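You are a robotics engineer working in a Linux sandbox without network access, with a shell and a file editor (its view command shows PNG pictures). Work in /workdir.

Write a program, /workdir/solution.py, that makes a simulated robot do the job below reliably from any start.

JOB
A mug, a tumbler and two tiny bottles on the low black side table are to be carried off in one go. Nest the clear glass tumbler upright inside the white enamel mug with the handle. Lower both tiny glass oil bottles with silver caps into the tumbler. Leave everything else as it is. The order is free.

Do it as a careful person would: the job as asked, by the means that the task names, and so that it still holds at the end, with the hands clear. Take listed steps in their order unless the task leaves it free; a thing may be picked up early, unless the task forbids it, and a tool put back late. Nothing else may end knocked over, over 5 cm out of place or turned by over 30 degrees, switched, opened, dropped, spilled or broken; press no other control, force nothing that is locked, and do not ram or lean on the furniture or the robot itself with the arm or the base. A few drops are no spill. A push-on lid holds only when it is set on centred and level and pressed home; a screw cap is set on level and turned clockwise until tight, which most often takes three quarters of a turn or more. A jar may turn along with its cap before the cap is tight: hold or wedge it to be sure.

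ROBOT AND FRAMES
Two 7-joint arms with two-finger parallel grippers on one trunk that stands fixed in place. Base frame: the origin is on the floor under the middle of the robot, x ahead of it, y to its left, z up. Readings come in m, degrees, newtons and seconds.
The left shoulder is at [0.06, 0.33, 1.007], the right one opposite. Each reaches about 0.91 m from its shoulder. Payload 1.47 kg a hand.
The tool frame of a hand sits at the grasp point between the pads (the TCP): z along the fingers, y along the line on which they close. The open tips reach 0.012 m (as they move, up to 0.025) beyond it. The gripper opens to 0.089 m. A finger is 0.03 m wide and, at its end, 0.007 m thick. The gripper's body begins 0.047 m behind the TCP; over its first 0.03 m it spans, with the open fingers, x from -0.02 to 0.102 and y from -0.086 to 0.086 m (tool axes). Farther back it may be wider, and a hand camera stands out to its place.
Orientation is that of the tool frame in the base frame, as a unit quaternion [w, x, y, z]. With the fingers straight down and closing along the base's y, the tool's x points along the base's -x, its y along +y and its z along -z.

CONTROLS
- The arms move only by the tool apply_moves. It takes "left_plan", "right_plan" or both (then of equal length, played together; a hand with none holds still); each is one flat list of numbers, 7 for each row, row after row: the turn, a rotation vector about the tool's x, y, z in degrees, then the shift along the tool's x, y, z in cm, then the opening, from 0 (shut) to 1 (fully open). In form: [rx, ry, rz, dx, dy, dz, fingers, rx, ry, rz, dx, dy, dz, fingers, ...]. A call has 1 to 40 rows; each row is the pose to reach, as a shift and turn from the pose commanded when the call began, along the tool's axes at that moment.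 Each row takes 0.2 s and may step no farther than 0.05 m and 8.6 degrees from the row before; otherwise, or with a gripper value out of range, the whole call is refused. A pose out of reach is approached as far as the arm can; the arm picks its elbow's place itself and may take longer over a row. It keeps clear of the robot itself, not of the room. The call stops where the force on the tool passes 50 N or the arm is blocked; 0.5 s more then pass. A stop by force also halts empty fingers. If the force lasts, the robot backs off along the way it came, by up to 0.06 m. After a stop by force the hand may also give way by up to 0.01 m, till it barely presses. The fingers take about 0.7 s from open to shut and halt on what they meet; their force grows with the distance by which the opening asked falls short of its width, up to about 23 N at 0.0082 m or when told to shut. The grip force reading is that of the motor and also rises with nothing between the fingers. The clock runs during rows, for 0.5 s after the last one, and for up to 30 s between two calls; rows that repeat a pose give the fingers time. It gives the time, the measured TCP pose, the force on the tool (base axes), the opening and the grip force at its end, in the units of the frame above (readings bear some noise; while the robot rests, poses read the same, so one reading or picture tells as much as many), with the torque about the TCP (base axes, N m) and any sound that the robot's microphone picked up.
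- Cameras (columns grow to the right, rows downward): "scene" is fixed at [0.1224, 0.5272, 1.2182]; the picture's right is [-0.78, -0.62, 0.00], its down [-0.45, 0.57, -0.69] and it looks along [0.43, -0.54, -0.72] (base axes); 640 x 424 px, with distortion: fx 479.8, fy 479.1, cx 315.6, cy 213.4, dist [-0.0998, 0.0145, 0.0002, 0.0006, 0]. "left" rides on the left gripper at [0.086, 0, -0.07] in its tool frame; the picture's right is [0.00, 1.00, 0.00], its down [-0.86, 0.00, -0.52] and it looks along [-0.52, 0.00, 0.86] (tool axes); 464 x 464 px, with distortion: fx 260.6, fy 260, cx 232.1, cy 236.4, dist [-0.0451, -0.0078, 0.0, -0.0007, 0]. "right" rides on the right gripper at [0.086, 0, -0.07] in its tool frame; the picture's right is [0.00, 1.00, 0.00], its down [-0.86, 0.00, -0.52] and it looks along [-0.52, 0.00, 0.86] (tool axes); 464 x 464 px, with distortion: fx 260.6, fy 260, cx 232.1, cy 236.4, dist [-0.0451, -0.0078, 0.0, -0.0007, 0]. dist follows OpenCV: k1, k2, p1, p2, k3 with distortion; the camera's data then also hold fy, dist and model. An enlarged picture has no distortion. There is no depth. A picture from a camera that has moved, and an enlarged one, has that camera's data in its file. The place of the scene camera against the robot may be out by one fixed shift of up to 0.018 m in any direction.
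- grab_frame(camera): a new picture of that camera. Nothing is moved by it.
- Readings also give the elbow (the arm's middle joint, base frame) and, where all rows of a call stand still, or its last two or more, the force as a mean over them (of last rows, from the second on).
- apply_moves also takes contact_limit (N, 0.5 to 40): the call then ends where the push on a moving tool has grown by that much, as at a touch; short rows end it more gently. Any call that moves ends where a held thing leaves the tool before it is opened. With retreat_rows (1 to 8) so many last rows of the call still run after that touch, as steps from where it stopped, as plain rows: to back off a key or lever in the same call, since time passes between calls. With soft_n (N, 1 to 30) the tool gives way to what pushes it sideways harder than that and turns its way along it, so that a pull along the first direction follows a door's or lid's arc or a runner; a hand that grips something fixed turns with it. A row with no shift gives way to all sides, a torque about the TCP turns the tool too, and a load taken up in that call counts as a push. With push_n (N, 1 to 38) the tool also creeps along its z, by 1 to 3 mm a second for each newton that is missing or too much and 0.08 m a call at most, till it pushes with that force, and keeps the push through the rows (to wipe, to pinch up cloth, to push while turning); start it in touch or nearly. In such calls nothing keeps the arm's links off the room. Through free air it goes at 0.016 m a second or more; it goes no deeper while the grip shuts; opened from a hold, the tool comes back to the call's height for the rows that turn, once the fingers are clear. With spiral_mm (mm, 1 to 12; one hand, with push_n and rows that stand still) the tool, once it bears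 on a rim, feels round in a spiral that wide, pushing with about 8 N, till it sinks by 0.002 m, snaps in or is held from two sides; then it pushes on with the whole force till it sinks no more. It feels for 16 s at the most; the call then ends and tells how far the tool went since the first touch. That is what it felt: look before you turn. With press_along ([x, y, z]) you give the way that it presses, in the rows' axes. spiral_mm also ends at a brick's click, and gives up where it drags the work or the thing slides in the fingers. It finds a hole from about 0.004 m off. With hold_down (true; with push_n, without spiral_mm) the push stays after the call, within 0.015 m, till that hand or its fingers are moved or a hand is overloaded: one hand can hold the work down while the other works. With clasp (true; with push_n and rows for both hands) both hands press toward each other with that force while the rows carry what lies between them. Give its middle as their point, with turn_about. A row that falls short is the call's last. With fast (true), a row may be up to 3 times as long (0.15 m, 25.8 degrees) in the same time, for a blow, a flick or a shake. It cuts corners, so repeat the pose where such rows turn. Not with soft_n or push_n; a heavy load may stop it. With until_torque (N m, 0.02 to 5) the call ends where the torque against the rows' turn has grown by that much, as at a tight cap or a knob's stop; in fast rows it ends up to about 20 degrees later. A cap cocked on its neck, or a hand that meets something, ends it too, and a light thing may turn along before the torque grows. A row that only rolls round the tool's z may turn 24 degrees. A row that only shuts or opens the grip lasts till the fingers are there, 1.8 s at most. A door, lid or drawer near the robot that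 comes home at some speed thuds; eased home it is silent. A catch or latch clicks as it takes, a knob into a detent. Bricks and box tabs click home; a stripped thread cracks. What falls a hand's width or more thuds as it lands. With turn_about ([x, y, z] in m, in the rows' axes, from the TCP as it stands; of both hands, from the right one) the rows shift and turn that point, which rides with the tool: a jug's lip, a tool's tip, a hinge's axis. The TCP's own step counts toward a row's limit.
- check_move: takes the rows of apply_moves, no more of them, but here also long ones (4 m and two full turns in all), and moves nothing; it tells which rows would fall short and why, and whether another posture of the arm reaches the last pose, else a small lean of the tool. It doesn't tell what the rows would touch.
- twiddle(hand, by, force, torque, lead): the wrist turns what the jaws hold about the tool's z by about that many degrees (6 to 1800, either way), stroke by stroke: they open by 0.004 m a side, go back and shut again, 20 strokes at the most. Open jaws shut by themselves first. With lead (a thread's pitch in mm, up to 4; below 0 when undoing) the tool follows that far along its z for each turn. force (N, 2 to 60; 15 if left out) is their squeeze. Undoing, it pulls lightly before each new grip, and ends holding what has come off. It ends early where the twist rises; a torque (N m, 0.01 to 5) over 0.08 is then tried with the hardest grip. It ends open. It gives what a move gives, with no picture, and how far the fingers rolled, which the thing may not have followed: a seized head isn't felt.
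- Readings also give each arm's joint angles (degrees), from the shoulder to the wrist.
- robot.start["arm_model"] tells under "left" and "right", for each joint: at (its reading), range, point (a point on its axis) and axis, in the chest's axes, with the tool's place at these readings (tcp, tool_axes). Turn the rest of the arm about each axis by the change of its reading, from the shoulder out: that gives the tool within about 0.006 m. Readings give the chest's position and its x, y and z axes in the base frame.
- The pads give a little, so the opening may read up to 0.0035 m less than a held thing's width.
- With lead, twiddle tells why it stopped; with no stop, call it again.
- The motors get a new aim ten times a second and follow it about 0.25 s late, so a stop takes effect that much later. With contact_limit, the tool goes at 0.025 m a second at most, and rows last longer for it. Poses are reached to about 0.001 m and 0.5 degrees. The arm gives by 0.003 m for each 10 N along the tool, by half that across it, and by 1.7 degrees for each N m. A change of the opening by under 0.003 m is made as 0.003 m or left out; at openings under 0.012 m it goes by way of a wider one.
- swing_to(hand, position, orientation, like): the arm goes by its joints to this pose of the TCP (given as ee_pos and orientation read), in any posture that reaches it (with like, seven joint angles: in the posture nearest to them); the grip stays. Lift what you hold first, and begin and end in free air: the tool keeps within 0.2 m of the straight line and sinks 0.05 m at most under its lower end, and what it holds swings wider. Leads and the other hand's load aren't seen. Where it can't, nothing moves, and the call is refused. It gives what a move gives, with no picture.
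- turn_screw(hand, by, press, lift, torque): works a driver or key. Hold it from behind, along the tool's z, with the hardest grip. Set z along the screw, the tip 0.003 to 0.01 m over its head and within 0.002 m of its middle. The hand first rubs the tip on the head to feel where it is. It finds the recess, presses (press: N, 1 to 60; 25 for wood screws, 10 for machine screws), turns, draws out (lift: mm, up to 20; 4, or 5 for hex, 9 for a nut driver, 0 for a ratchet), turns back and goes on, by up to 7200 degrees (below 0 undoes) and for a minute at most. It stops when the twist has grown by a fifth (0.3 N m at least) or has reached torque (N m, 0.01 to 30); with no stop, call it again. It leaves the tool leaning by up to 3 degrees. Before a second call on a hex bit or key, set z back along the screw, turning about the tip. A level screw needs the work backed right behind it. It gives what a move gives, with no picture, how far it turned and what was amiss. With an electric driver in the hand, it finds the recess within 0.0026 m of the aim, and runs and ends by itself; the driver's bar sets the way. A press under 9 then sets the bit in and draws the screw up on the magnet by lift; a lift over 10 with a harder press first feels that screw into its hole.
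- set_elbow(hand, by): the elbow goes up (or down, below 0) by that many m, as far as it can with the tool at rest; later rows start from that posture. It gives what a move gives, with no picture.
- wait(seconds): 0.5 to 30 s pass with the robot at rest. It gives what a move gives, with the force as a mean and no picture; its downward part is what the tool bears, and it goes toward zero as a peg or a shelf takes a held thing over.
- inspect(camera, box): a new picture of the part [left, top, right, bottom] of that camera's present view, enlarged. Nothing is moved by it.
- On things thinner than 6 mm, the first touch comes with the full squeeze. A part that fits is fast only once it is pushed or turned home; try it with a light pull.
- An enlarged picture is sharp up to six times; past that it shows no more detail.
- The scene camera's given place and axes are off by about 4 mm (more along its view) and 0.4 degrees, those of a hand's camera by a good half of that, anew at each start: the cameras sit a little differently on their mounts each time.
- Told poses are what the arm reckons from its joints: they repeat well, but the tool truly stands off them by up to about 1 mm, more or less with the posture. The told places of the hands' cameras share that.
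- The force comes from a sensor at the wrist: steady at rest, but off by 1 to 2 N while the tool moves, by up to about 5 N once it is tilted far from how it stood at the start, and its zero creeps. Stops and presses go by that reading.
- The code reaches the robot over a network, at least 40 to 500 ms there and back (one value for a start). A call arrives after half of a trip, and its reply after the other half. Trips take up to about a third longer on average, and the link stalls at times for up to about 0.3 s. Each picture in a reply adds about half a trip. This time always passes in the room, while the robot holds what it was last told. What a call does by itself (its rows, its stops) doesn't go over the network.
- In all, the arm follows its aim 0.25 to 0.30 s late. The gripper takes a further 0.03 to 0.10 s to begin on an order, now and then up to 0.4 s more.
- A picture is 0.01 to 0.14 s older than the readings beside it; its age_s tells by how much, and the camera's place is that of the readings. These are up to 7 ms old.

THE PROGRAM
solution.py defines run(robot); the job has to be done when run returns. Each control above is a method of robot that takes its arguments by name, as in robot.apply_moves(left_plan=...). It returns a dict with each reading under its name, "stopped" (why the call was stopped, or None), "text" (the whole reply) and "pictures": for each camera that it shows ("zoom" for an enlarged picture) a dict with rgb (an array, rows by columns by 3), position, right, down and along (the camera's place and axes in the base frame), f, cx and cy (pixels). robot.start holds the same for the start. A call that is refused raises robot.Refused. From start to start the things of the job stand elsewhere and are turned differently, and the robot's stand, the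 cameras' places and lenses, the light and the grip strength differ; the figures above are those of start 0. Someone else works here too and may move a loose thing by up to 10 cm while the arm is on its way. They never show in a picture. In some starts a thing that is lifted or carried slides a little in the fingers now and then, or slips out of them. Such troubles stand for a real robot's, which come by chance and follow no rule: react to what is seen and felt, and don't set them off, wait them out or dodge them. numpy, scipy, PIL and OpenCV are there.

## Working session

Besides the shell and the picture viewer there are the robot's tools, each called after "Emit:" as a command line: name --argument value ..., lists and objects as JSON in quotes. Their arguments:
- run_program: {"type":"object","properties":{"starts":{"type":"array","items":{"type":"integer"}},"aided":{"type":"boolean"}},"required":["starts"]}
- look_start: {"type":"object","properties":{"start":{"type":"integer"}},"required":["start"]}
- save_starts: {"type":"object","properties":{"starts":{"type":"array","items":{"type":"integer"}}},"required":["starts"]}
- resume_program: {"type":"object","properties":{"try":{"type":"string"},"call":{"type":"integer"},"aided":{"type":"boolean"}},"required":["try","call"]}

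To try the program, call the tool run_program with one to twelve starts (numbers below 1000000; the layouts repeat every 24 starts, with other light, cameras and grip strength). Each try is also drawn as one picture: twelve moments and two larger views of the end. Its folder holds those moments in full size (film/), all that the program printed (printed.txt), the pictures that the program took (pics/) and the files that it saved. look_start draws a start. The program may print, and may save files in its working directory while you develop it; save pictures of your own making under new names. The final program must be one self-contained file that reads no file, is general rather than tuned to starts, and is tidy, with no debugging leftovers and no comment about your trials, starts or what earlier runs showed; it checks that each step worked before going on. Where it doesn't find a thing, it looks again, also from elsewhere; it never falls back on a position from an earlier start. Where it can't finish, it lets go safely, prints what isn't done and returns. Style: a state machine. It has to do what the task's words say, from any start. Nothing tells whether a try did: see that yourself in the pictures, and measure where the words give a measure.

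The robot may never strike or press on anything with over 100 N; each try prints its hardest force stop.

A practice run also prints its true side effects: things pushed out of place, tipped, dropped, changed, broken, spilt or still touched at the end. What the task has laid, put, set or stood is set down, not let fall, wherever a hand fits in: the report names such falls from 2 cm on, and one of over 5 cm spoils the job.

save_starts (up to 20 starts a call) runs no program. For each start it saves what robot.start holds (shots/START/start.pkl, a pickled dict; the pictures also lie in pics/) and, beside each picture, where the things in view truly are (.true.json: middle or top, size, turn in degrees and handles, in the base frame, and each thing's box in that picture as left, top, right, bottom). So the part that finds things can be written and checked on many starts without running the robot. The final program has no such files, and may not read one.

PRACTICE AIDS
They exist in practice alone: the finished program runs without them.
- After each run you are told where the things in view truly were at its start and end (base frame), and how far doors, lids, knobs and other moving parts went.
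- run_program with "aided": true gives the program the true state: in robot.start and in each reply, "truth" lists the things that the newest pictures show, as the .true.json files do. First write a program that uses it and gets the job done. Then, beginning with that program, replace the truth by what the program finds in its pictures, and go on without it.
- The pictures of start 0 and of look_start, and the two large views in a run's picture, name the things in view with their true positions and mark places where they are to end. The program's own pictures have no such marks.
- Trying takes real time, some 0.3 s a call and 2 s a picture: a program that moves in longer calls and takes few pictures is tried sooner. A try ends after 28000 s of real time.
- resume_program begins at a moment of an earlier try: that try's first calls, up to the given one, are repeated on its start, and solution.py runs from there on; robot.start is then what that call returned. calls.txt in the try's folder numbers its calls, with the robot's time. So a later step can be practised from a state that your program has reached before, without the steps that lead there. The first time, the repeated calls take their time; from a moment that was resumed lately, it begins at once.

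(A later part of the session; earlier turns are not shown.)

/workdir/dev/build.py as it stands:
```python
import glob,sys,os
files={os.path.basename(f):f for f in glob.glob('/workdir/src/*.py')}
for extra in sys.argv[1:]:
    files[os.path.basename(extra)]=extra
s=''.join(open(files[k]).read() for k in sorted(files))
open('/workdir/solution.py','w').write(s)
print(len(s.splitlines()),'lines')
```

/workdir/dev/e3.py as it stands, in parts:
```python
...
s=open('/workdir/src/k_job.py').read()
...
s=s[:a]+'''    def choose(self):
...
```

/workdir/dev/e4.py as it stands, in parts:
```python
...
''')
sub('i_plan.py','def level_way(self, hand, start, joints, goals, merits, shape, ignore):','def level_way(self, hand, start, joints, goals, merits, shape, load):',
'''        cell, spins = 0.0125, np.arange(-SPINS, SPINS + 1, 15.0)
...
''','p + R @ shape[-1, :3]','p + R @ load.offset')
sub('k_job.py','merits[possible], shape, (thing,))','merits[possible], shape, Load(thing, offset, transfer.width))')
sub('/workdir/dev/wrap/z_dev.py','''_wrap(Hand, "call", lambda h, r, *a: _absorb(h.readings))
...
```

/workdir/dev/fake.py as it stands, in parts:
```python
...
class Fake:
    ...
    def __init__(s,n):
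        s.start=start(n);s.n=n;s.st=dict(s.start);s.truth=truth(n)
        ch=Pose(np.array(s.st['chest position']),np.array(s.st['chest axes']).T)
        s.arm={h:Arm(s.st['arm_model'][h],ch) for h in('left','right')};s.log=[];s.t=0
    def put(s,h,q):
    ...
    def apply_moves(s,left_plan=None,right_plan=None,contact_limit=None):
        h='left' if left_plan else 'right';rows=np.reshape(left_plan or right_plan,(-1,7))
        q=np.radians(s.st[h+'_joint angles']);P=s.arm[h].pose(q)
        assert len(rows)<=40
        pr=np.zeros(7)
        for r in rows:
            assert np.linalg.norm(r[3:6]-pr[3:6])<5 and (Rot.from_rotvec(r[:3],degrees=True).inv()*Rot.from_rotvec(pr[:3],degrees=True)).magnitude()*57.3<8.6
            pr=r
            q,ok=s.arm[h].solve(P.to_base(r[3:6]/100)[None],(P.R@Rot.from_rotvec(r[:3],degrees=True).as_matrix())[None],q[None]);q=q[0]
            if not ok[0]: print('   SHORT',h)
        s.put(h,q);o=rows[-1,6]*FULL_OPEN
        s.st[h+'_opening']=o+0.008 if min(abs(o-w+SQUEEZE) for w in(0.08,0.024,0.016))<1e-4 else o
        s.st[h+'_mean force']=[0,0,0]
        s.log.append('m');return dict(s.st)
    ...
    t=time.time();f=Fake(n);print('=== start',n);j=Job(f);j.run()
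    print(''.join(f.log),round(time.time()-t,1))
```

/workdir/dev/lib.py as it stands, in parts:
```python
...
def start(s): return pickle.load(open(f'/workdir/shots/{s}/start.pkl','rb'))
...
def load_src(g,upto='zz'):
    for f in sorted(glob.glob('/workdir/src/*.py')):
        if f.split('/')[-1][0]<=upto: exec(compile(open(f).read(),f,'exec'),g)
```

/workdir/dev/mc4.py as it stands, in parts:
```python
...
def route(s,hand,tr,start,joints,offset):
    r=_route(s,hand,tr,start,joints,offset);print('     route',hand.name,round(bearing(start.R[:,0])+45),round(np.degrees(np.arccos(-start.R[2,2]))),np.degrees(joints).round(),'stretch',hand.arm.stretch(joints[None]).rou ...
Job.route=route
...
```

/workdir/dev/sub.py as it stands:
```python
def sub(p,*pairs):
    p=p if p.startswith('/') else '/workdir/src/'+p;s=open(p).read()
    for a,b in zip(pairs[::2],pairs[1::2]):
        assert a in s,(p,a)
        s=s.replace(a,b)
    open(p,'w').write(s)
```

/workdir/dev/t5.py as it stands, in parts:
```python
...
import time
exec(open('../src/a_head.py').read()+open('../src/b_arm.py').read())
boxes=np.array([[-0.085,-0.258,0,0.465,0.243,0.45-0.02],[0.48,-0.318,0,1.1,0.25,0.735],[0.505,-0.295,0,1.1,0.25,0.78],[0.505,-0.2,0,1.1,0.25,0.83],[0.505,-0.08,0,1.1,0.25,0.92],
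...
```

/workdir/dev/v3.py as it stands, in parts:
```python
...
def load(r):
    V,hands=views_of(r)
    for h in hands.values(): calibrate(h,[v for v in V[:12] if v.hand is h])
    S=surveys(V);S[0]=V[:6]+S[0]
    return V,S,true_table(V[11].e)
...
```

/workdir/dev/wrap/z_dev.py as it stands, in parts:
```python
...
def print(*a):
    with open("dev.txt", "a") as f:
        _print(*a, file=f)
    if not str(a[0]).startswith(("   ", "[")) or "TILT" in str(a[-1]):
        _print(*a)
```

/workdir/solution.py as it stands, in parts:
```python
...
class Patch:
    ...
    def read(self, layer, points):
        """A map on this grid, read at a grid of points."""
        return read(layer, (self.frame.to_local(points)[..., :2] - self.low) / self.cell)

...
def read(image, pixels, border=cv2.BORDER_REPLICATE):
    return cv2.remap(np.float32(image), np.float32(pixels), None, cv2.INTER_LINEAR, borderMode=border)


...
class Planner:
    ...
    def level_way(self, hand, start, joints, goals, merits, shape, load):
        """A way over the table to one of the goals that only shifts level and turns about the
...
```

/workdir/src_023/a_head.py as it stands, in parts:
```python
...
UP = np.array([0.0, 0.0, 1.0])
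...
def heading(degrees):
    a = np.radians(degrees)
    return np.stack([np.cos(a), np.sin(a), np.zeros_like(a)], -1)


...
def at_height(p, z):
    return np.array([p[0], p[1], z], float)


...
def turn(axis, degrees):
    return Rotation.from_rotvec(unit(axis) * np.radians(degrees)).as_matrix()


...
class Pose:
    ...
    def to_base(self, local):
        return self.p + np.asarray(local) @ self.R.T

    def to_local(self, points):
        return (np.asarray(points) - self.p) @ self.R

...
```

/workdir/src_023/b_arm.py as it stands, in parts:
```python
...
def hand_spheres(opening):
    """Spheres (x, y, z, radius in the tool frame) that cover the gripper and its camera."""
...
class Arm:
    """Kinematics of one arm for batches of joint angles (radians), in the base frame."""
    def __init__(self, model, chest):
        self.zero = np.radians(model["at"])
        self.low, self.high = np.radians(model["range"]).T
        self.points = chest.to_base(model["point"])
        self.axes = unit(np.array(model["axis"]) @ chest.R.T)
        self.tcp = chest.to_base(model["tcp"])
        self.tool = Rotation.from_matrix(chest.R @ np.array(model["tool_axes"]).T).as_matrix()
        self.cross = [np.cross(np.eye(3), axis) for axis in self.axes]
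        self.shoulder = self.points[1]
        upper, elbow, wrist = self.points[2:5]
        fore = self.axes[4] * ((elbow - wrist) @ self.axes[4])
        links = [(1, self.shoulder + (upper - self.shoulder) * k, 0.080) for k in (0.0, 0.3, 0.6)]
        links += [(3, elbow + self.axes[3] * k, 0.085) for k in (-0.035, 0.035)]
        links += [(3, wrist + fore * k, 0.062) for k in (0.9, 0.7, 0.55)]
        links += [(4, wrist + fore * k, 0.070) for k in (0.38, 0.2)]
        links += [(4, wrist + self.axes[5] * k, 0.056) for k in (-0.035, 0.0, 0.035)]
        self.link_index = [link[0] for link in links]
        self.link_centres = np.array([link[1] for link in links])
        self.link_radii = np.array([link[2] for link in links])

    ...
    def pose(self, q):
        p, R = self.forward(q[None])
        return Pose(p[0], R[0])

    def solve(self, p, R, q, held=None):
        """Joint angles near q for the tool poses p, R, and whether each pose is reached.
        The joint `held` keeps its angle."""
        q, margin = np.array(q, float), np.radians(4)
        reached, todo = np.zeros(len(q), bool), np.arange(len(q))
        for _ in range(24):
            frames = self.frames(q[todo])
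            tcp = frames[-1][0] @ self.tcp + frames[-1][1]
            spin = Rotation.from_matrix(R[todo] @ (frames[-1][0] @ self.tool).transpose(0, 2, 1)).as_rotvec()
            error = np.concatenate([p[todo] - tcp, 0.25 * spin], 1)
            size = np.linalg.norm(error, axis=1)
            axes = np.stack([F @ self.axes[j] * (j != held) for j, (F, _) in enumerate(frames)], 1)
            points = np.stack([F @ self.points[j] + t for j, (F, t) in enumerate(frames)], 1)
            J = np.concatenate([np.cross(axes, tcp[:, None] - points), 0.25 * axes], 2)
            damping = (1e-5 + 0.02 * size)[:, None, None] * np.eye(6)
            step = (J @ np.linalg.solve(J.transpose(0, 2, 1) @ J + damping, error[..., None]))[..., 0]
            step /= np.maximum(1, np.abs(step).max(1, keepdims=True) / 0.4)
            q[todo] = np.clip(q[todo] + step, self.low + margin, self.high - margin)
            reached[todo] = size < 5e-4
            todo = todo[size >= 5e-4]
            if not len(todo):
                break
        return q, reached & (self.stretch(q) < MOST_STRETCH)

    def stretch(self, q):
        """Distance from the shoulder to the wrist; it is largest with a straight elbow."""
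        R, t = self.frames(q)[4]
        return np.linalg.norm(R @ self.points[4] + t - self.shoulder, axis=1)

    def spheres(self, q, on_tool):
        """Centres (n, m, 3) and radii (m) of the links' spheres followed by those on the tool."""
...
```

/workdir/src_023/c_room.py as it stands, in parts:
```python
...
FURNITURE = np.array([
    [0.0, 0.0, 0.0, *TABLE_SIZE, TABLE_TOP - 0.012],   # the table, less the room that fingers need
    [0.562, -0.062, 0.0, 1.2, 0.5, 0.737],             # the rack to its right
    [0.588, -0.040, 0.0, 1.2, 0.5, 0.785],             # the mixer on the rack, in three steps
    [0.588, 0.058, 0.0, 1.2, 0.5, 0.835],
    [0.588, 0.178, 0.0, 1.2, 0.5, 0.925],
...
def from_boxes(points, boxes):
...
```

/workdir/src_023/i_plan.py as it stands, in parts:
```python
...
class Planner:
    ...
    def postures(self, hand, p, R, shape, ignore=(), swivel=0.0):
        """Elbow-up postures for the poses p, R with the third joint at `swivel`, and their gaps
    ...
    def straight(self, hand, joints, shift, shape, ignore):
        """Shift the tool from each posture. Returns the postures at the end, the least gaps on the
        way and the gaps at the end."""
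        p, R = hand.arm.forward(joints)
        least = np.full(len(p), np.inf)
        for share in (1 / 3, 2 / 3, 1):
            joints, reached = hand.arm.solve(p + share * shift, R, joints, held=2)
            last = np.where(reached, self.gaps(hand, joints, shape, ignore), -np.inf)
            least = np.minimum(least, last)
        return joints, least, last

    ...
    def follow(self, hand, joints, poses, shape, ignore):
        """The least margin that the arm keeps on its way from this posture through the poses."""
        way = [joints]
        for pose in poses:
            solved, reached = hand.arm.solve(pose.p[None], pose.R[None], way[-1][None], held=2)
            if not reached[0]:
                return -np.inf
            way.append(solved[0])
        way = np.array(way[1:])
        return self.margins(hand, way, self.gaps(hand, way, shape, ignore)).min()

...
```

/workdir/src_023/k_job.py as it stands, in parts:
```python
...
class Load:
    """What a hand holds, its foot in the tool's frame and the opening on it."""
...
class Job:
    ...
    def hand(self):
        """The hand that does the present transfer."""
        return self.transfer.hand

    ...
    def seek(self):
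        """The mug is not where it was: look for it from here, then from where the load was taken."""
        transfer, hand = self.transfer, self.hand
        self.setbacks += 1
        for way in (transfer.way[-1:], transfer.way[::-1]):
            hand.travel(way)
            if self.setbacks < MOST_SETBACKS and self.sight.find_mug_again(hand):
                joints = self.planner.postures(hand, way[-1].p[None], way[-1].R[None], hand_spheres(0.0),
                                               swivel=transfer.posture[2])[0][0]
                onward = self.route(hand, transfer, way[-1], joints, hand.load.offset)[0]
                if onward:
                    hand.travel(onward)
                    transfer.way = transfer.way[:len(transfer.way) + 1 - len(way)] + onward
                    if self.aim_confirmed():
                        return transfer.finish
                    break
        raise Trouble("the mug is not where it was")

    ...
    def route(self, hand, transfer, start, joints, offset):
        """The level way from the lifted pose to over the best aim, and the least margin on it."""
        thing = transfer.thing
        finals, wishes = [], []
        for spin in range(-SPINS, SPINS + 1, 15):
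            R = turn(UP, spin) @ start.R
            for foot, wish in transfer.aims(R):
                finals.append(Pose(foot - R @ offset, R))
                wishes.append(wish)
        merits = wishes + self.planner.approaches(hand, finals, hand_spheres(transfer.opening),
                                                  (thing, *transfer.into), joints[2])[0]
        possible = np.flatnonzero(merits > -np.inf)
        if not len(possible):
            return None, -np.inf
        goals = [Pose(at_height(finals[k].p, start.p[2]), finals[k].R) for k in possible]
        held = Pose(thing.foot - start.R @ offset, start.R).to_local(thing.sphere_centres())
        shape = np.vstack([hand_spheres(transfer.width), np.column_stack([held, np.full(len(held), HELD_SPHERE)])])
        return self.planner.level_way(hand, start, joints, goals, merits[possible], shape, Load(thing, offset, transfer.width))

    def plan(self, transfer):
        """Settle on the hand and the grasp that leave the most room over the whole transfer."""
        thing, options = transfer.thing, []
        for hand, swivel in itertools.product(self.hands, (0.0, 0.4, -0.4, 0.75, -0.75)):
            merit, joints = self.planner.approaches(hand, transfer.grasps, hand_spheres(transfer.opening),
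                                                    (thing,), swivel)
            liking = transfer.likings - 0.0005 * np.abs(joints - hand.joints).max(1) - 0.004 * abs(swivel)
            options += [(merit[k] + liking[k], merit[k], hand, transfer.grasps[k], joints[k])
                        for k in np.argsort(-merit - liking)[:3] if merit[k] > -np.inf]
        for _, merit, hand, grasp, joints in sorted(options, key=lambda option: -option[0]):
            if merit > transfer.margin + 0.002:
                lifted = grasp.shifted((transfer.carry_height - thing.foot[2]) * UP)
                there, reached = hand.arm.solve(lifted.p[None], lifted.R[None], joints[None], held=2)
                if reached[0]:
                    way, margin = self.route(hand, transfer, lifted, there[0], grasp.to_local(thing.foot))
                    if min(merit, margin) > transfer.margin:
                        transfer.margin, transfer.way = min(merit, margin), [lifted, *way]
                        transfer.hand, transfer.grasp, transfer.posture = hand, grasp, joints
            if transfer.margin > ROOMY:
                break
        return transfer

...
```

```bash
cd /workdir/dev; cat > v21.py <<'EOF'
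import pickle,glob,sys
from lib import *
load_src(globals(),'j')
rows_=[]
for r in sorted(glob.glob('/workdir/runs/02[23]_start*')):
    try: M=pickle.load(open(r+'/moves.pkl','rb'))
    except Exception as e: continue
    n=int(r.split('start')[1]);st=start(n%24)
    ch=Pose(np.array(st['chest position']),np.array(st['chest axes']).T)
    arm={h:Arm(st['arm_model'][h],ch) for h in('left','right')}
    for m in M:
        h=m['hand'];a=m['args']
        if h+'_plan' not in a or m['stopped']: continue
        rows=np.reshape(a[h+'_plan'],(-1,7));A=arm[h]
        if np.abs(m['q1']-m['q0']).max()<0.15: continue
        res=[]
        for held in(2,None):
            q=m['q0'];P=A.pose(q)
            for rr in rows:
                q,ok=A.solve(P.to_base(rr[3:6]/100)[None],(P.R@Rot.from_rotvec(rr[:3],degrees=True).as_matrix())[None],q[None],held);q=q[0]
            c,_=A.spheres(np.array([q,m['q1']]),np.zeros((1,4)))
            res.append((np.linalg.norm(c[0]-c[1],axis=1)[5:13].max()*1000,np.degrees(q[2])))
        rows_.append((res[0][0],res[1][0],r[-8:],h,m['state'],m['load'],len(rows),np.degrees(m['q0'][2]).round(1),np.degrees(m['q1'][2]).round(1),round(res[1][1],1),np.degrees(m['q0']).round(),np.degrees(m['q1']).round()))
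rows_.sort(key=lambda x:-max(x[0],x[1]))
for x in rows_[:30]: print(f"{x[0]:.1f} {x[1]:.1f}",*x[2:])
a=np.array([x[:2] for x in rows_]);print(len(a),np.percentile(a,[50,90,99],axis=0))
EOF
python3 v21.py
```

```text
214.7 5.4 start171 right orient None 9 60.7 118.9 119.3 [ -45.   19.   61.  139.  -30.   35. -140.] [ -95.   23.  119.  128.  -22.   65. -144.]
211.2 75.3 start179 left carry short bottle 32 -21.1 -38.8 -45.2 [ 59.  78. -21.  92.  -8.   6.  85.] [ 59.  97. -39. 125. -39. -75.  24.]
131.9 2.1 start179 left orient None 8 -49.1 -33.7 -34.1 [  49.  -23.  -49.  162.  -30.   37. -153.] [  46.  -43.  -34.  148.  -24.   71. -152.]
127.4 31.7 start178 left orient None 11 -55.2 -112.7 -115.7 [  40.   25.  -55.  139. -139.  -32.  -48.] [  93.   23. -113.  126. -157.  -65.  -32.]
110.9 2.1 start173 left orient None 8 -48.6 -34.3 -34.7 [  51.  -23.  -49.  161.  -28.   38. -152.] [  48.  -41.  -34.  147.  -23.   70. -151.]
106.0 11.0 start179 left approach None 4 -24.7 -0.3 1.9 [  50.   34.  -25.  141. -117.  -15.    7.] [  25.   46.   -0.  134. -123.   -0.    7.]
92.2 5.1 start178 left carry short bottle 36 2.2 -1.8 -1.4 [ 36.  50.   2. 107.  -4.  23. -79.] [ -9.  34.  -2. 155.  -8.  -9. -93.]
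46.9 90.7 start169 left carry short bottle 35 -11.5 -18.7 -31.6 [ 50. 100. -12.  58.  82. -26. -28.] [  8.  93. -19. 112. -36. -76.   2.]
87.5 3.3 start178 left approach None 4 -41.6 -27.2 -27.9 [ 96.  37. -42. 150.  63.  29. 125.] [ 84.  50. -27. 140.  79.  24. 113.]
85.6 9.3 start179 left carry short bottle 20 3.4 -14.3 -12.7 [ 28.  39.   3. 148.  17.  -6. 127.] [ -8.  40. -14. 146. -60. -10.  49.]
83.4 5.0 start178 left carry tumbler 21 -33.4 -47.6 -47.1 [ 90.  40. -33. 148.  71.  25. 120.] [ 53.  53. -48. 140.  74.  40. 116.]
79.4 4.9 start173 left lower tall bottle 30 0.2 -0.1 -0.5 [  -0.   33.    0.  144.   -3.    3. -102.] [  -1.   52.   -0.  135.   -5.   -7. -101.]
78.9 4.2 start179 left carry tall bottle 37 2.0 -0.3 -0.0 [ 38.  48.   2. 107.  -3.  25. -78.] [ -14.   30.   -0.  156.   -3.   -6. -101.]
78.0 2.2 start174 left lower tall bottle 30 0.9 -1.0 -0.6 [ -31.   33.    1.  143.   -4.    3. -101.] [ -29.   52.   -1.  135.   -5.   -7. -100.]
71.3 0.9 start168 left lower None 6 1.4 -2.2 -2.3 [ 11.  54.   1. 128.  32.  -2. -35.] [ 15.  44.  -2. 134.  32.   3. -33.]
69.1 3.1 start179 left grip tumbler 8 6.6 -12.2 -12.3 [  18.   56.    7.  129. -128.    7.   10.] [  37.   38.  -12.  139. -116.   -8.    4.]
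67.3 1.7 start178 left carry tall bottle 34 1.9 -3.1 -3.0 [ 38.  48.   2. 106.  -3.  26. -48.] [-14.  30.  -3. 156. -16.  -6. -90.]
64.6 2.3 start169 left lower tall bottle 30 1.3 -0.6 -0.3 [-23.  34.   1. 141.  -3.   5. -94.] [-21.  52.  -1. 132.  -4.  -4. -92.]
59.4 1.0 start168 left lower tall bottle 29 -7.3 1.1 1.2 [ 20.  36.  -7. 138.  32.   8. -32.] [ 11.  53.   1. 129.  32.  -2. -35.]
59.0 1.4 start186 left carry tall bottle 34 2.5 0.4 0.2 [ 31.  60.   2.  81.  -4.  39. -84.] [ -6.  31.   0. 150.   2.  -1. -98.]
56.4 1.2 start171 left carry short bottle 15 0.7 11.8 11.8 [27. 56.  1. 95. -1. 29. -2.] [  1.  46.  12. 118. -29.  18. -68.]
55.6 0.7 start169 left lower short bottle 28 4.1 -2.5 -2.6 [-27.  38.   4. 138. -32.   5. -68.] [-21.  54.  -2. 129. -32.  -4. -65.]
54.6 2.2 start179 left lower None 6 -19.0 -13.0 -12.8 [ -1.  53. -19. 140. -53. -19.  48.] [ -9.  40. -13. 146. -59. -10.  48.]
53.3 2.0 start178 left grip tumbler 8 -21.2 -33.4 -33.5 [ 80.  60. -21. 134.  90.  22. 105.] [ 90.  40. -33. 148.  71.  25. 120.]
53.1 2.6 start168 left carry tall bottle 19 0.8 -6.7 -7.5 [ 33.  41.   1. 124.  -2.  16. -70.] [ 18.  36.  -7. 137.  31.   8. -34.]
51.4 4.6 start168 right carry short bottle 27 -5.1 7.3 6.3 [ 31.  94.  -5.  76.  26. -34.   0.] [ 36.  88.   7. 100.  -6. -52. -12.]
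47.8 2.3 start171 right carry short bottle 33 4.3 19.1 19.7 [  7. 107.   4.  54.  -8. -36.  -2.] [ 28. 103.  19.  72.   7. -51. -23.]
47.6 1.0 start169 left seat None 6 -1.5 0.2 0.2 [-20.  51.  -2. 132. -15.  -4. -76.] [-22.  41.   0. 138. -16.   1. -76.]
47.4 1.6 start176 left carry tall bottle 19 0.8 -7.9 -7.8 [ 20.  37.   1. 133.  -2.  10. -68.] [  4.  38.  -8. 131.  22.  12. -40.]
46.4 1.1 start169 left carry short bottle 16 -0.4 4.0 4.2 [  9.  39.  -0. 135.   2.   6.  -8.] [-27.  38.   4. 138. -31.   5. -68.]
280 [[  7.92754043   1.71675054]
 [ 46.92097056   4.35655928]
 [128.37169681  16.1942964 ]]
```

```bash
cd /workdir/dev; cat > v22.py <<'EOF'
import pickle,glob,sys
from lib import *
load_src(globals(),'j')
print(start(0)['arm_model']['left']['range'])
for r,n in(('023_start169',35),('023_start179',32)):
    M=pickle.load(open('/workdir/runs/'+r+'/moves.pkl','rb'))
    st=start(int(r[-3:])%24)
    ch=Pose(np.array(st['chest position']),np.array(st['chest axes']).T)
    A=Arm(st['arm_model']['left'],ch)
    for m in M:
        a=m['args']
        if 'left_plan' in a and len(a['left_plan'])==7*n and m['state']=='carry' and m['load']=='short bottle':
            q=m['q0'];P=A.pose(q)
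            for k,rr in enumerate(np.reshape(a['left_plan'],(-1,7))):
                q,ok=A.solve(P.to_base(rr[3:6]/100)[None],(P.R@Rot.from_rotvec(rr[:3],degrees=True).as_matrix())[None],q[None]);q=q[0]
                if k%3==0 or k==n-1: print(k,ok,np.degrees(q).round())
            print('true',np.degrees(m['q1']).round())
EOF
python3 v22.py; cat mc.py mc3.py
```

```text
[[-175.0, 175.0], [-116.0, 118.0], [-175.0, 175.0], [-3.0, 181.0], [-175.0, 175.0], [-95.0, 178.0], [-175.0, 175.0]]
0 [ True] [ 50.  97. -10.  68.  70. -29. -16.]
3 [ True] [ 54.  96.  -8.  68.  76. -31. -18.]
6 [ True] [ 56.  92.  -4.  82.  66. -38.  -6.]
9 [ True] [ 54.  89.  -2.  93.  57. -45.   3.]
12 [ True] [ 52.  88.   0. 101.  50. -50.  10.]
15 [ True] [ 47.  88.  -4. 113.  26. -61.  17.]
18 [ True] [ 43.  91. -11. 117.   4. -71.  18.]
21 [ True] [ 41.  95. -19. 116. -13. -78.  17.]
24 [ True] [ 39. 100. -27. 112. -26. -84.  15.]
27 [ True] [ 34. 103. -31. 111. -30. -89.  15.]
30 [ True] [ 29. 104. -34. 107. -32. -88.  18.]
33 [ True] [ 27. 102. -31. 111. -25. -86.  20.]
34 [ True] [ 26. 102. -32. 109. -26. -85.  21.]
true [  8.  93. -19. 112. -36. -76.   2.]
0 [ True] [ 60.  78. -21.  90.  -5.  10.  89.]
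3 [ True] [ 66.  78. -22.  90.  -1.  15.  97.]
6 [ True] [ 71.  75. -22. 100.  -1.   9.  99.]
9 [ True] [ 74.  74. -23. 109.  -7.  -4.  93.]
12 [ True] [ 76.  75. -26. 117. -13. -17.  86.]
15 [ True] [ 78.  78. -29. 122. -18. -30.  79.]
18 [ True] [ 79.  83. -33. 124. -24. -45.  69.]
21 [ True] [ 80.  90. -37. 125. -28. -58.  59.]
24 [ True] [ 79.  96. -41. 124. -32. -69.  49.]
27 [ True] [ 77. 102. -43. 124. -33. -77.  42.]
30 [ True] [ 72. 106. -44. 124. -32. -83.  39.]
31 [ True] [ 71. 108. -45. 123. -33. -84.  38.]
true [ 59.  97. -39. 125. -39. -75.  24.]
from fake import *
rng=np.random.default_rng(int(sys.argv[2]) if len(sys.argv)>2 else 0)
def setup(n,sd=0.0015):
    f=Fake(n);j=Job(f);j.sight.find_table([]);j.sight.find_things([])
    T=j.room.table
    j.room.table=Pose(T.to_base([0.002+sd*rng.normal(),sd*rng.normal(),0]),turn(UP,0.2*rng.normal())@T.R)
    for t in j.things: t.foot=t.foot+[-0.001+sd*rng.normal(),sd*rng.normal(),0]
    for h in j.hands: j.rest(h)
    return j
if __name__=='__main__':
  for n in map(int,sys.argv[1].split(',')):
    o=[]
    for k in range(6):
        j=setup(n);j.tumbler.foot=j.mug.foot+0.021*UP;t=time.time()
        a=j.plan(j.fetching(j.tall));j.tall.foot=j.tumbler.foot+[0.017,0,0.011];b=j.plan(j.fetching(j.short))
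        o.append('/'.join(f"{1000*x.margin:.1f}"+(f"{x.hand.name[0]}{np.degrees(x.posture[2]):.0f},{np.degrees(x.posture[4]):.0f}" if x.hand else '') for x in(a,b)))
    print(n,j.room.table.p.round(2),*o,round(time.time()-t,1))
from mc import *
import mc,io,contextlib
from multiprocessing import Pool
def first(j):
    out=[]
    for tr in j.transfers():
        j.plan(tr);out.append(tr)
        if tr.margin>LEAST_GAP: break
    return max(out,key=lambda t:t.margin)
def d(t): return f"{t.thing.name[0]}{t.finish.__name__[0]}{1000*t.margin:.1f}"
def one(a):
    n,which,k=a;mc.rng=r=np.random.default_rng(100*k+n+7)
    j=setup(n);j.tumbler.foot=j.mug.foot+0.021*UP
    b=j.tall if which=='t' else j.short
    if which=='s': j.tall.foot=j.tumbler.foot+[0.017,0,0.011]
    f0=b.foot
    while k:
        f=f0+r.uniform(0.03,0.1)*heading(r.uniform(0,360))
        if j.room.space(f,[t for t in j.things if t is not b])>0.022 and j.room.from_edge(f)>0.02: b.foot=f;break
    t=first(j);s=d(t)
    if t.thing is not b and t.hand:
        j.short.foot=j.tumbler.foot+[0.017,0,0.011];t=first(j);s+=' '+d(t)
    return f"{n}{which}{k} {j.room.table.to_local(b.foot)[:2].round(3)} {s}",t.hand is not None
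if __name__=='__main__':
    with Pool(4) as p: R=p.map(one,[(n,w,k) for w in'ts' for n in(0,1,3,5,6,9,10,18) for k in range(5)],1)
    for s,ok in R: print(s,end=' | ' if ok else '  <<<\n')
    print(np.mean([ok for _,ok in R]))
```

```bash
cd /workdir/dev; sed -i "s/    for m in M:/    A.low[5]=np.radians(-79.5)\n    for m in M:/" v22.py; python3 v22.py | grep -B2 true
cat > v23.py <<'EOF'
import pickle,glob,sys
import numpy as np
Q=[]
for r in sorted(glob.glob('/workdir/runs/02[23]_start*')):
    try: M=pickle.load(open(r+'/moves.pkl','rb'))
    except Exception as e: continue
    Q+=[np.degrees(m['q1']) for m in M]
Q=np.array(Q);print(Q.min(0).round(),Q.max(0).round());print(np.unique(Q[Q[:,5]<-55].round(),axis=0))
EOF
python3 v23.py
```

```text
33 [ True] [  5.  92. -15. 114. -36. -75.  -3.]
34 [ True] [  5.  92. -16. 112. -37. -74.  -2.]
true [  8.  93. -19. 112. -36. -76.   2.]
--
30 [ True] [ 62.  97. -39. 126. -37. -76.  26.]
31 [ True] [ 59.  97. -38. 126. -38. -76.  24.]
true [ 59.  97. -39. 125. -39. -75.  24.]
[ -95.  -43. -113.   37. -160.  -82. -163.] [ 96. 112. 119. 175.  90.  81. 173.]
[[   2.   80.    0.  104.  -12.  -59.   -1.]
 [   7.   95.  -18.  109.  -35.  -75.    2.]
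 [   8.   92.  -21.  119.  -37.  -82.    1.]
 [   8.   93.  -19.  112.  -36.  -76.    2.]
 [   8.   93.  -18.  112.  -35.  -76.    2.]
 [   8.   95.  -18.  109.  -35.  -75.    2.]
 [   8.   95.  -18.  110.  -35.  -76.    2.]
 [  18.   38.  -33.   70. -160.  -78.  -14.]
 [  20.   39.  -37.   70. -157.  -78.  144.]
 [  26.   96.   19.   88.    6.  -59.  -22.]
 [  28.   83.   13.  112.   -6.  -57.  -20.]
 [  30.   82.   -4.  117.  -19.  -64.   -3.]
 [  30.   88.   -3.  104.  -19.  -58.   -2.]
 [  30.   88.   -3.  105.  -19.  -58.   -2.]
 [  31.   86.   -3.  107.  -19.  -58.   -2.]
 [  31.   87.   -3.  106.  -19.  -58.   -2.]
 [  31.   88.   -3.  105.  -19.  -58.   -2.]
 [  33.   68.    1.  128.   -1.  -62.   -2.]
 [  34.   83.    7.  111.   -7.  -57.  -12.]
 [  38.   85.  -11.  114.  -18.  -66.    6.]
 [  38.   86.  -11.  114.  -18.  -67.    6.]
 [  38.   88.  -10.  104.  -18.  -60.    8.]
 [  38.   89.  -10.  104.  -18.  -60.    8.]
 [  38.   90.  -10.  102.  -17.  -60.    8.]
 [  38.   91.  -10.  102.  -18.  -60.    8.]
 [  38.   91.  -10.  102.  -17.  -60.    7.]
 [  38.   91.  -10.  102.  -17.  -60.    8.]
 [  38.   92.  -10.  101.  -18.  -60.    8.]
 [  38.   92.  -10.  101.  -17.  -60.    7.]
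 [  39.   89.  -10.  104.  -18.  -60.    8.]
 [  57.   94.   -1.   90.   65.  -56.    5.]
 [  57.   97.  -37.  124.  -37.  -74.   22.]
 [  57.   97.  -36.  124.  -37.  -74.   22.]
 [  57.   98.  -36.  124.  -37.  -74.   22.]
 [  58.   94.  -40.  132.  -40.  -79.   20.]
 [  58.   97.  -38.  124.  -37.  -75.   23.]
 [  58.   98.  -38.  124.  -37.  -75.   23.]
 [  58.   98.  -37.  124.  -37.  -75.   23.]
 [  59.   97.  -39.  125.  -39.  -75.   24.]
 [  59.   97.  -38.  126.  -38.  -75.   23.]
 [  69.   98.  -40.   83.  -29.  -57.   50.]
 [  88.   28. -112.  126. -152.  -67.  123.]
 [  93.   23. -113.  126. -157.  -65.  -32.]]
```

```bash
cd /workdir/dev; time python3 mc3.py > o_base.txt; tail -c 4500 o_base.txt
```

```text
0t0 [0.478 0.144] ts3.5 | 0t1 [0.397 0.202] tl4.0 | 0t2 [0.412 0.162] ss11.8 tl-inf  <<<
0t3 [0.442 0.052] ts13.2 | 0t4 [0.442 0.138] ts6.3 | 1t0 [0.478 0.148] ts7.2 | 1t1 [0.466 0.105] tl12.0 | 1t2 [0.482 0.049] tl12.0 | 1t3 [0.52  0.071] ts10.4 | 1t4 [0.467 0.086] tl12.0 | 3t0 [0.477 0.146] ts5.8 | 3t1 [0.406 0.115] ss10.4 tl-inf  <<<
3t2 [0.398 0.138] ss13.2 tl-inf  <<<
3t3 [0.442 0.134] ts7.5 | 3t4 [0.517 0.068] ts9.5 | 5t0 [0.475 0.138] ts7.9 | 5t1 [0.453 0.121] tl12.0 | 5t2 [0.422 0.075] ts7.6 | 5t3 [0.43  0.171] ss7.9 tl0.2 | 5t4 [0.526 0.068] ts13.9 | 6t0 [0.475 0.145] ts4.9 | 6t1 [0.449 0.117] tl9.5 | 6t2 [0.38  0.157] ss8.5 ts0.4 | 6t3 [0.405 0.179] tl7.1 | 6t4 [0.444 0.133] tl7.2 | 9t0 [0.48  0.137] ts2.0 | 9t1 [0.471 0.064] tl8.3 | 9t2 [0.44  0.093] tl4.7 | 9t3 [0.402 0.097] ss5.3 tl-inf  <<<
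9t4 [0.442 0.078] tl12.0 | 10t0 [0.475 0.141] ts7.4 | 10t1 [0.5   0.056] tl9.7 | 10t2 [0.473 0.108] tl12.0 | 10t3 [0.446 0.086] tl12.0 | 10t4 [0.396 0.19 ] tl7.6 | 18t0 [0.473 0.145] ts8.4 | 18t1 [0.486 0.115] tl12.0 | 18t2 [0.484 0.105] tl12.0 | 18t3 [0.517 0.092] ts10.9 | 18t4 [0.522 0.076] ts12.7 | 0s0 [0.515 0.127] ss13.3 | 0s1 [0.457 0.055] ss7.0 | 0s2 [0.452 0.151] ss3.5 | 0s3 [0.48  0.037] ss12.2 | 0s4 [0.483 0.121] ss13.8 | 1s0 [0.519 0.134] ss9.9 | 1s1 [0.51  0.091] ss10.1 | 1s2 [0.522 0.037] ss7.2 | 1s3 [0.453 0.092] sl12.0 | 1s4 [0.505 0.075] ss7.7 | 3s0 [0.518 0.128] ss12.5 | 3s1 [0.446 0.094] ss13.9 | 3s2 [0.439 0.121] ss7.4 | 3s3 [0.482 0.117] ss11.8 | 3s4 [0.434 0.168] sl-inf  <<<
5s0 [0.517 0.125] ss10.8 | 5s1 [0.495 0.109] ss8.9 | 5s2 [0.464 0.062] sl12.0 | 5s3 [0.522 0.062] ss15.6 | 5s4 [0.466 0.139] ss9.1 | 6s0 [0.515 0.132] ss14.1 | 6s1 [0.49  0.102] sl7.8 | 6s2 [0.418 0.139] ss-0.6 | 6s3 [0.466 0.097] sl12.0 | 6s4 [0.485 0.116] sl8.4 | 9s0 [0.517 0.124] ss8.7 | 9s1 [0.509 0.053] ss11.9 | 9s2 [0.476 0.081] ss7.8 | 9s3 [0.44  0.083] sl9.1 | 9s4 [0.481 0.062] ss12.8 | 10s0 [0.516 0.125] ss14.5 | 10s1 [0.474 0.097] sl12.0 | 10s2 [0.512 0.091] ss14.1 | 10s3 [0.488 0.071] sl9.6 | 10s4 [0.489 0.059] sl9.0 | 18s0 [0.518 0.131] ss13.4 | 18s1 [0.528 0.1  ] ss10.2 | 18s2 [0.521 0.088] ss17.2 | 18s3 [0.509 0.05 ] ss18.9 | 18s4 [0.491 0.036] sl6.3 | 0.9375
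real	2m20.505s
user	4m20.073s
sys	0m3.005s
```

```bash
cd /workdir/dev; cat > e.py <<'EOF'
from sub import sub
sub('b_arm.py',
'''        self.low, self.high = np.radians(model["range"]).T
''','''        self.low, self.high = np.radians(model["range"]).T
        self.low[5] += np.radians(15.5)     # the robot moves the elbow rather than bend the wrist farther
''',
'''        """Joint angles near q for the tool poses p, R, and whether each pose is reached.
        The joint `held` keeps its angle."""''','''        """Joint angles for the tool poses p, R, and whether each pose is reached. As on the robot,
        the joints turn as little as they can from q; the joint `held` does not turn at all."""''')
sub('i_plan.py','joints, reached = hand.arm.solve(p + share * shift, R, joints, held=2)','joints, reached = hand.arm.solve(p + share * shift, R, joints)',
'way[-1][None], held=2)','way[-1][None])')
sub('k_job.py','joints[None], held=2)','joints[None])',
'''                joints = self.planner.postures(hand, way[-1].p[None], way[-1].R[None], hand_spheres(0.0),
                                               swivel=transfer.posture[2])[0][0]
                onward = self.route(hand, transfer, way[-1], joints, hand.load.offset)[0]
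''','''                onward = self.route(hand, transfer, way[-1], hand.joints, hand.load.offset)[0]
''')
EOF
PYTHONPATH=. python3 e.py; time python3 mc3.py > o_new.txt; tail -c 4500 o_new.txt
```

```text
0t0 [0.478 0.144] ts3.5 | 0t1 [0.397 0.202] tl4.0 | 0t2 [0.412 0.162] ss11.8 tl-inf  <<<
0t3 [0.442 0.052] ts13.2 | 0t4 [0.442 0.138] ts6.3 | 1t0 [0.478 0.148] ts7.2 | 1t1 [0.466 0.105] tl12.0 | 1t2 [0.482 0.049] tl12.0 | 1t3 [0.52  0.071] ts11.2 | 1t4 [0.467 0.086] tl12.0 | 3t0 [0.477 0.146] ts5.8 | 3t1 [0.406 0.115] ss10.4 tl-inf  <<<
3t2 [0.398 0.138] ss13.2 tl-inf  <<<
3t3 [0.442 0.134] ts7.6 | 3t4 [0.517 0.068] ts9.5 | 5t0 [0.475 0.138] ts7.9 | 5t1 [0.453 0.121] tl12.0 | 5t2 [0.422 0.075] ts7.6 | 5t3 [0.43  0.171] ss7.9 tl0.2 | 5t4 [0.526 0.068] ts13.9 | 6t0 [0.475 0.145] ts4.9 | 6t1 [0.449 0.117] tl9.5 | 6t2 [0.38  0.157] ss8.5 ts0.4 | 6t3 [0.405 0.179] tl7.1 | 6t4 [0.444 0.133] tl7.2 | 9t0 [0.48  0.137] ts2.0 | 9t1 [0.471 0.064] tl8.3 | 9t2 [0.44  0.093] tl4.7 | 9t3 [0.402 0.097] ss5.3 tl-inf  <<<
9t4 [0.442 0.078] tl12.0 | 10t0 [0.475 0.141] ts7.4 | 10t1 [0.5   0.056] tl9.7 | 10t2 [0.473 0.108] tl12.0 | 10t3 [0.446 0.086] tl12.0 | 10t4 [0.396 0.19 ] tl7.6 | 18t0 [0.473 0.145] ts8.4 | 18t1 [0.486 0.115] tl12.0 | 18t2 [0.484 0.105] tl12.0 | 18t3 [0.517 0.092] ts10.9 | 18t4 [0.522 0.076] ts12.7 | 0s0 [0.515 0.127] ss13.3 | 0s1 [0.457 0.055] ss7.0 | 0s2 [0.452 0.151] ss3.5 | 0s3 [0.48  0.037] ss13.1 | 0s4 [0.483 0.121] ss13.8 | 1s0 [0.519 0.134] ss8.7 | 1s1 [0.51  0.091] ss10.1 | 1s2 [0.522 0.037] ss8.8 | 1s3 [0.453 0.092] sl12.0 | 1s4 [0.505 0.075] ss7.7 | 3s0 [0.518 0.128] ss12.5 | 3s1 [0.446 0.094] ss13.9 | 3s2 [0.439 0.121] ss7.4 | 3s3 [0.482 0.117] ss11.8 | 3s4 [0.434 0.168] sl-inf  <<<
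5s0 [0.517 0.125] ss10.8 | 5s1 [0.495 0.109] ss8.9 | 5s2 [0.464 0.062] sl12.0 | 5s3 [0.522 0.062] ss15.6 | 5s4 [0.466 0.139] ss9.1 | 6s0 [0.515 0.132] ss14.1 | 6s1 [0.49  0.102] sl7.8 | 6s2 [0.418 0.139] ss-0.6 | 6s3 [0.466 0.097] sl12.0 | 6s4 [0.485 0.116] sl8.4 | 9s0 [0.517 0.124] ss7.6 | 9s1 [0.509 0.053] ss11.9 | 9s2 [0.476 0.081] ss7.8 | 9s3 [0.44  0.083] sl9.1 | 9s4 [0.481 0.062] ss12.8 | 10s0 [0.516 0.125] ss14.5 | 10s1 [0.474 0.097] sl12.0 | 10s2 [0.512 0.091] ss16.2 | 10s3 [0.488 0.071] sl9.6 | 10s4 [0.489 0.059] sl9.0 | 18s0 [0.518 0.131] ss13.4 | 18s1 [0.528 0.1  ] ss10.2 | 18s2 [0.521 0.088] ss17.2 | 18s3 [0.509 0.05 ] ss18.9 | 18s4 [0.491 0.036] sl6.3 | 0.9375
real	2m13.739s
user	4m9.189s
sys	0m2.577s
```

```bash
cd /workdir/dev; python3 - <<'EOF'
from sub import sub
sub('/workdir/dev/fake.py',"""            if not ok[0]: print('   SHORT',h)
""","""            if not ok[0]: print('   SHORT',h,np.degrees(q).round(),s.arm[h].stretch(q[None]).round(3))
            c,rad=s.arm[h].spheres(q[None],np.zeros((0,4)));g=(from_boxes(s.table.to_local(c),FURNITURE)-rad).min()
            s.least=min(s.least,g)
""","s.log=[];s.t=0","""s.log=[];s.t=0;s.least=1
        m=[t for t in s.truth if t['name']=='enamel mug'][0];R=turn(UP,-45)
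        s.table=Pose(at_height(m['centre'],0)-0.016*heading(m['yaw'])-R@[0.085,0.258,0],R)""",
"print(''.join(f.log),round(time.time()-t,1))","print(len(f.log),round(time.time()-t,1),'least link gap',round(1000*f.least,1))")
EOF
(python3 fake.py 0 1 > o1.txt &  python3 fake.py 3 5 > o2.txt & python3 fake.py 6 9 > o3.txt & python3 fake.py 10 18 > o4.txt; wait); cat o1.txt o2.txt o3.txt o4.txt
```

```text
=== start 0
  plan tumbler seat left 0.012 -75 0 [ 24  43   0 114   0  23 -96]
  plan tall bottle stand right 0.0061 80 45 [ 15  69  -7 117 -26 -53   4]
the tall bottle is let go without a touch
  plan tall bottle lower left 0.012 60 0 [ 24  39   1 130  -2  11  41]
  plan short bottle stand right 0.0129 50 45 [ 19  70   6 116  19 -53  -4]
the short bottle is let go without a touch
  plan short bottle lower left 0.012 45 0 [ 33  44   0 123   0  13  33]
The tumbler is nested in the mug and both bottles are in the tumbler.
196 22.6 least link gap 24.9
=== start 1
  plan tumbler seat left 0.012 -25 0 [ 22  29   0 148   0   4 -48]
  plan tall bottle stand right 0.0066 80 45 [ 35  69   2 111   3 -45  -3]
the tall bottle is let go without a touch
  plan tall bottle lower left 0.012 -60 0 [ 30  51   0 102   0  27 -75]
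  plan short bottle stand right 0.0093 55 45 [ 76  80 -36 110  10 -30  57]
the short bottle is let go without a touch
  plan short bottle lower left 0.012 -75 0 [ 36  51   0 106   1  23 -85]
The tumbler is nested in the mug and both bottles are in the tumbler.
196 35.4 least link gap 30.6
=== start 3
  plan tumbler seat left 0.012 -25 0 [ 80  48 -35 119  55  31 -67]
  plan tall bottle stand right 0.0056 80 45 [ -1  71  -4 102 -44 -43  10]
the tall bottle is let go without a touch
  plan tall bottle lower left 0.012 60 0 [ 57  55 -28 105  46  33  13]
  plan short bottle stand right 0.0129 50 45 [  5  72   7 108   9 -45  -9]
the short bottle is let go without a touch
  plan short bottle lower left 0.012 45 0 [ 62  61 -29  97  47  36   6]
The tumbler is nested in the mug and both bottles are in the tumbler.
201 27.7 least link gap 23.2
=== start 5
  plan tumbler seat left 0.012 -75 0 [ 22  37   0 128   0  16 -98]
  plan tall bottle stand right 0.0064 80 35 [ 21  60  -4 123 -20 -39   4]
the tall bottle is let go without a touch
  plan tall bottle lower left 0.012 -75 0 [ 41  63   0  77   0  40 -79]
  plan short bottle stand right 0.0129 50 45 [ 26  70   6 119  25 -56  -2]
the short bottle is let go without a touch
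  plan short bottle lower left 0.012 0 0 [ 20  40   0 134   0   6 -25]
The tumbler is nested in the mug and both bottles are in the tumbler.
199 25.1 least link gap 11.9
=== start 6
  plan tumbler seat left 0.012 -55 0 [ 16  25   0 164   0  -8 -84]
  plan tall bottle stand right 0.0057 80 45 [ 40  70   6 111  12 -47  -8]
the tall bottle is let go without a touch
  plan tall bottle lower left 0.012 -60 0 [ 28  45   0 115   0  20 -77]
  plan short bottle stand left 0.0136 50 45 [ 46  73   8 104  59 -50 -10]
the short bottle is let go without a touch
  plan short bottle lower left 0.012 -60 0 [ 32  44   0 123   1  13 -74]
The tumbler is nested in the mug and both bottles are in the tumbler.
191 27.1 least link gap 53.1
=== start 9
  plan tumbler seat left 0.0096 -75 0 [ 35  53   0  92   0  35 -85]
  plan tall bottle stand right 0.0024 80 45 [ 33  72 -15 104 -21 -44  21]
the tall bottle is let go without a touch
  plan tall bottle lower left 0.012 60 0 [  9  39   1 129  -2  12  26]
  plan short bottle stand right 0.0051 50 35 [ 51  70 -29 102 -13 -18  56]
the short bottle is let go without a touch
  plan short bottle lower left 0.012 105 0 [32 68  0 70  0 42 92]
The tumbler is nested in the mug and both bottles are in the tumbler.
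199 30.3 least link gap 12.7
=== start 10
  plan tumbler seat left 0.012 85 12 [ -6  29  20 160 -38   0  90]
  plan tall bottle stand right 0.0052 80 45 [ 35  68  -1 128  -1 -61   0]
the tall bottle is let go without a touch
  plan tall bottle lower left 0.012 -60 0 [ 40  49   0 107   0  24 -65]
  plan short bottle stand right 0.0142 50 45 [ 42  70   8 120  40 -58   1]
the short bottle is let go without a touch
  plan short bottle lower left 0.012 -75 0 [ 47  50   0 108   1  22 -74]
The tumbler is nested in the mug and both bottles are in the tumbler.
198 37.0 least link gap 39.0
=== start 18
  plan tumbler seat left 0.012 -85 0 [ 40  28   0 151   0   1 -90]
  plan tall bottle stand right 0.0066 80 45 [ 27  68  -2 126  -9 -59   0]
the tall bottle is let go without a touch
  plan tall bottle lower left 0.012 -75 0 [ 41  55   0  94   0  31 -79]
  plan short bottle stand right 0.0136 50 45 [ 34  70   7 120  32 -57   0]
the short bottle is let go without a touch
  plan short bottle lower left 0.012 -75 0 [ 47  57   0  94   1  29 -74]
The tumbler is nested in the mug and both bottles are in the tumbler.
200 23.3 least link gap 40.9
```

```bash
cd /workdir/dev; python3 - <<'EOF'
from sub import sub
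sub('k_job.py','''        return self.planner.level_way(hand, start, joints, goals, merits[possible], shape, Load(thing, offset, transfer.width))
''','''        load = Load(thing, offset, transfer.width)
        return self.planner.level_way(hand, start, joints, goals, merits[possible], shape, load)
''')
EOF
python3 build.py; awk 'length>120{print FILENAME": "FNR": "length}' ../solution.py; python3 -m pyflakes ../solution.py 2>&1 | head; python3 -c "import ast;ast.parse(open('/workdir/solution.py').read())"; grep -n "open(\|pickle\|truth" ../solution.py
```

```text
1606 lines
python3.13: No module named pyflakes
```

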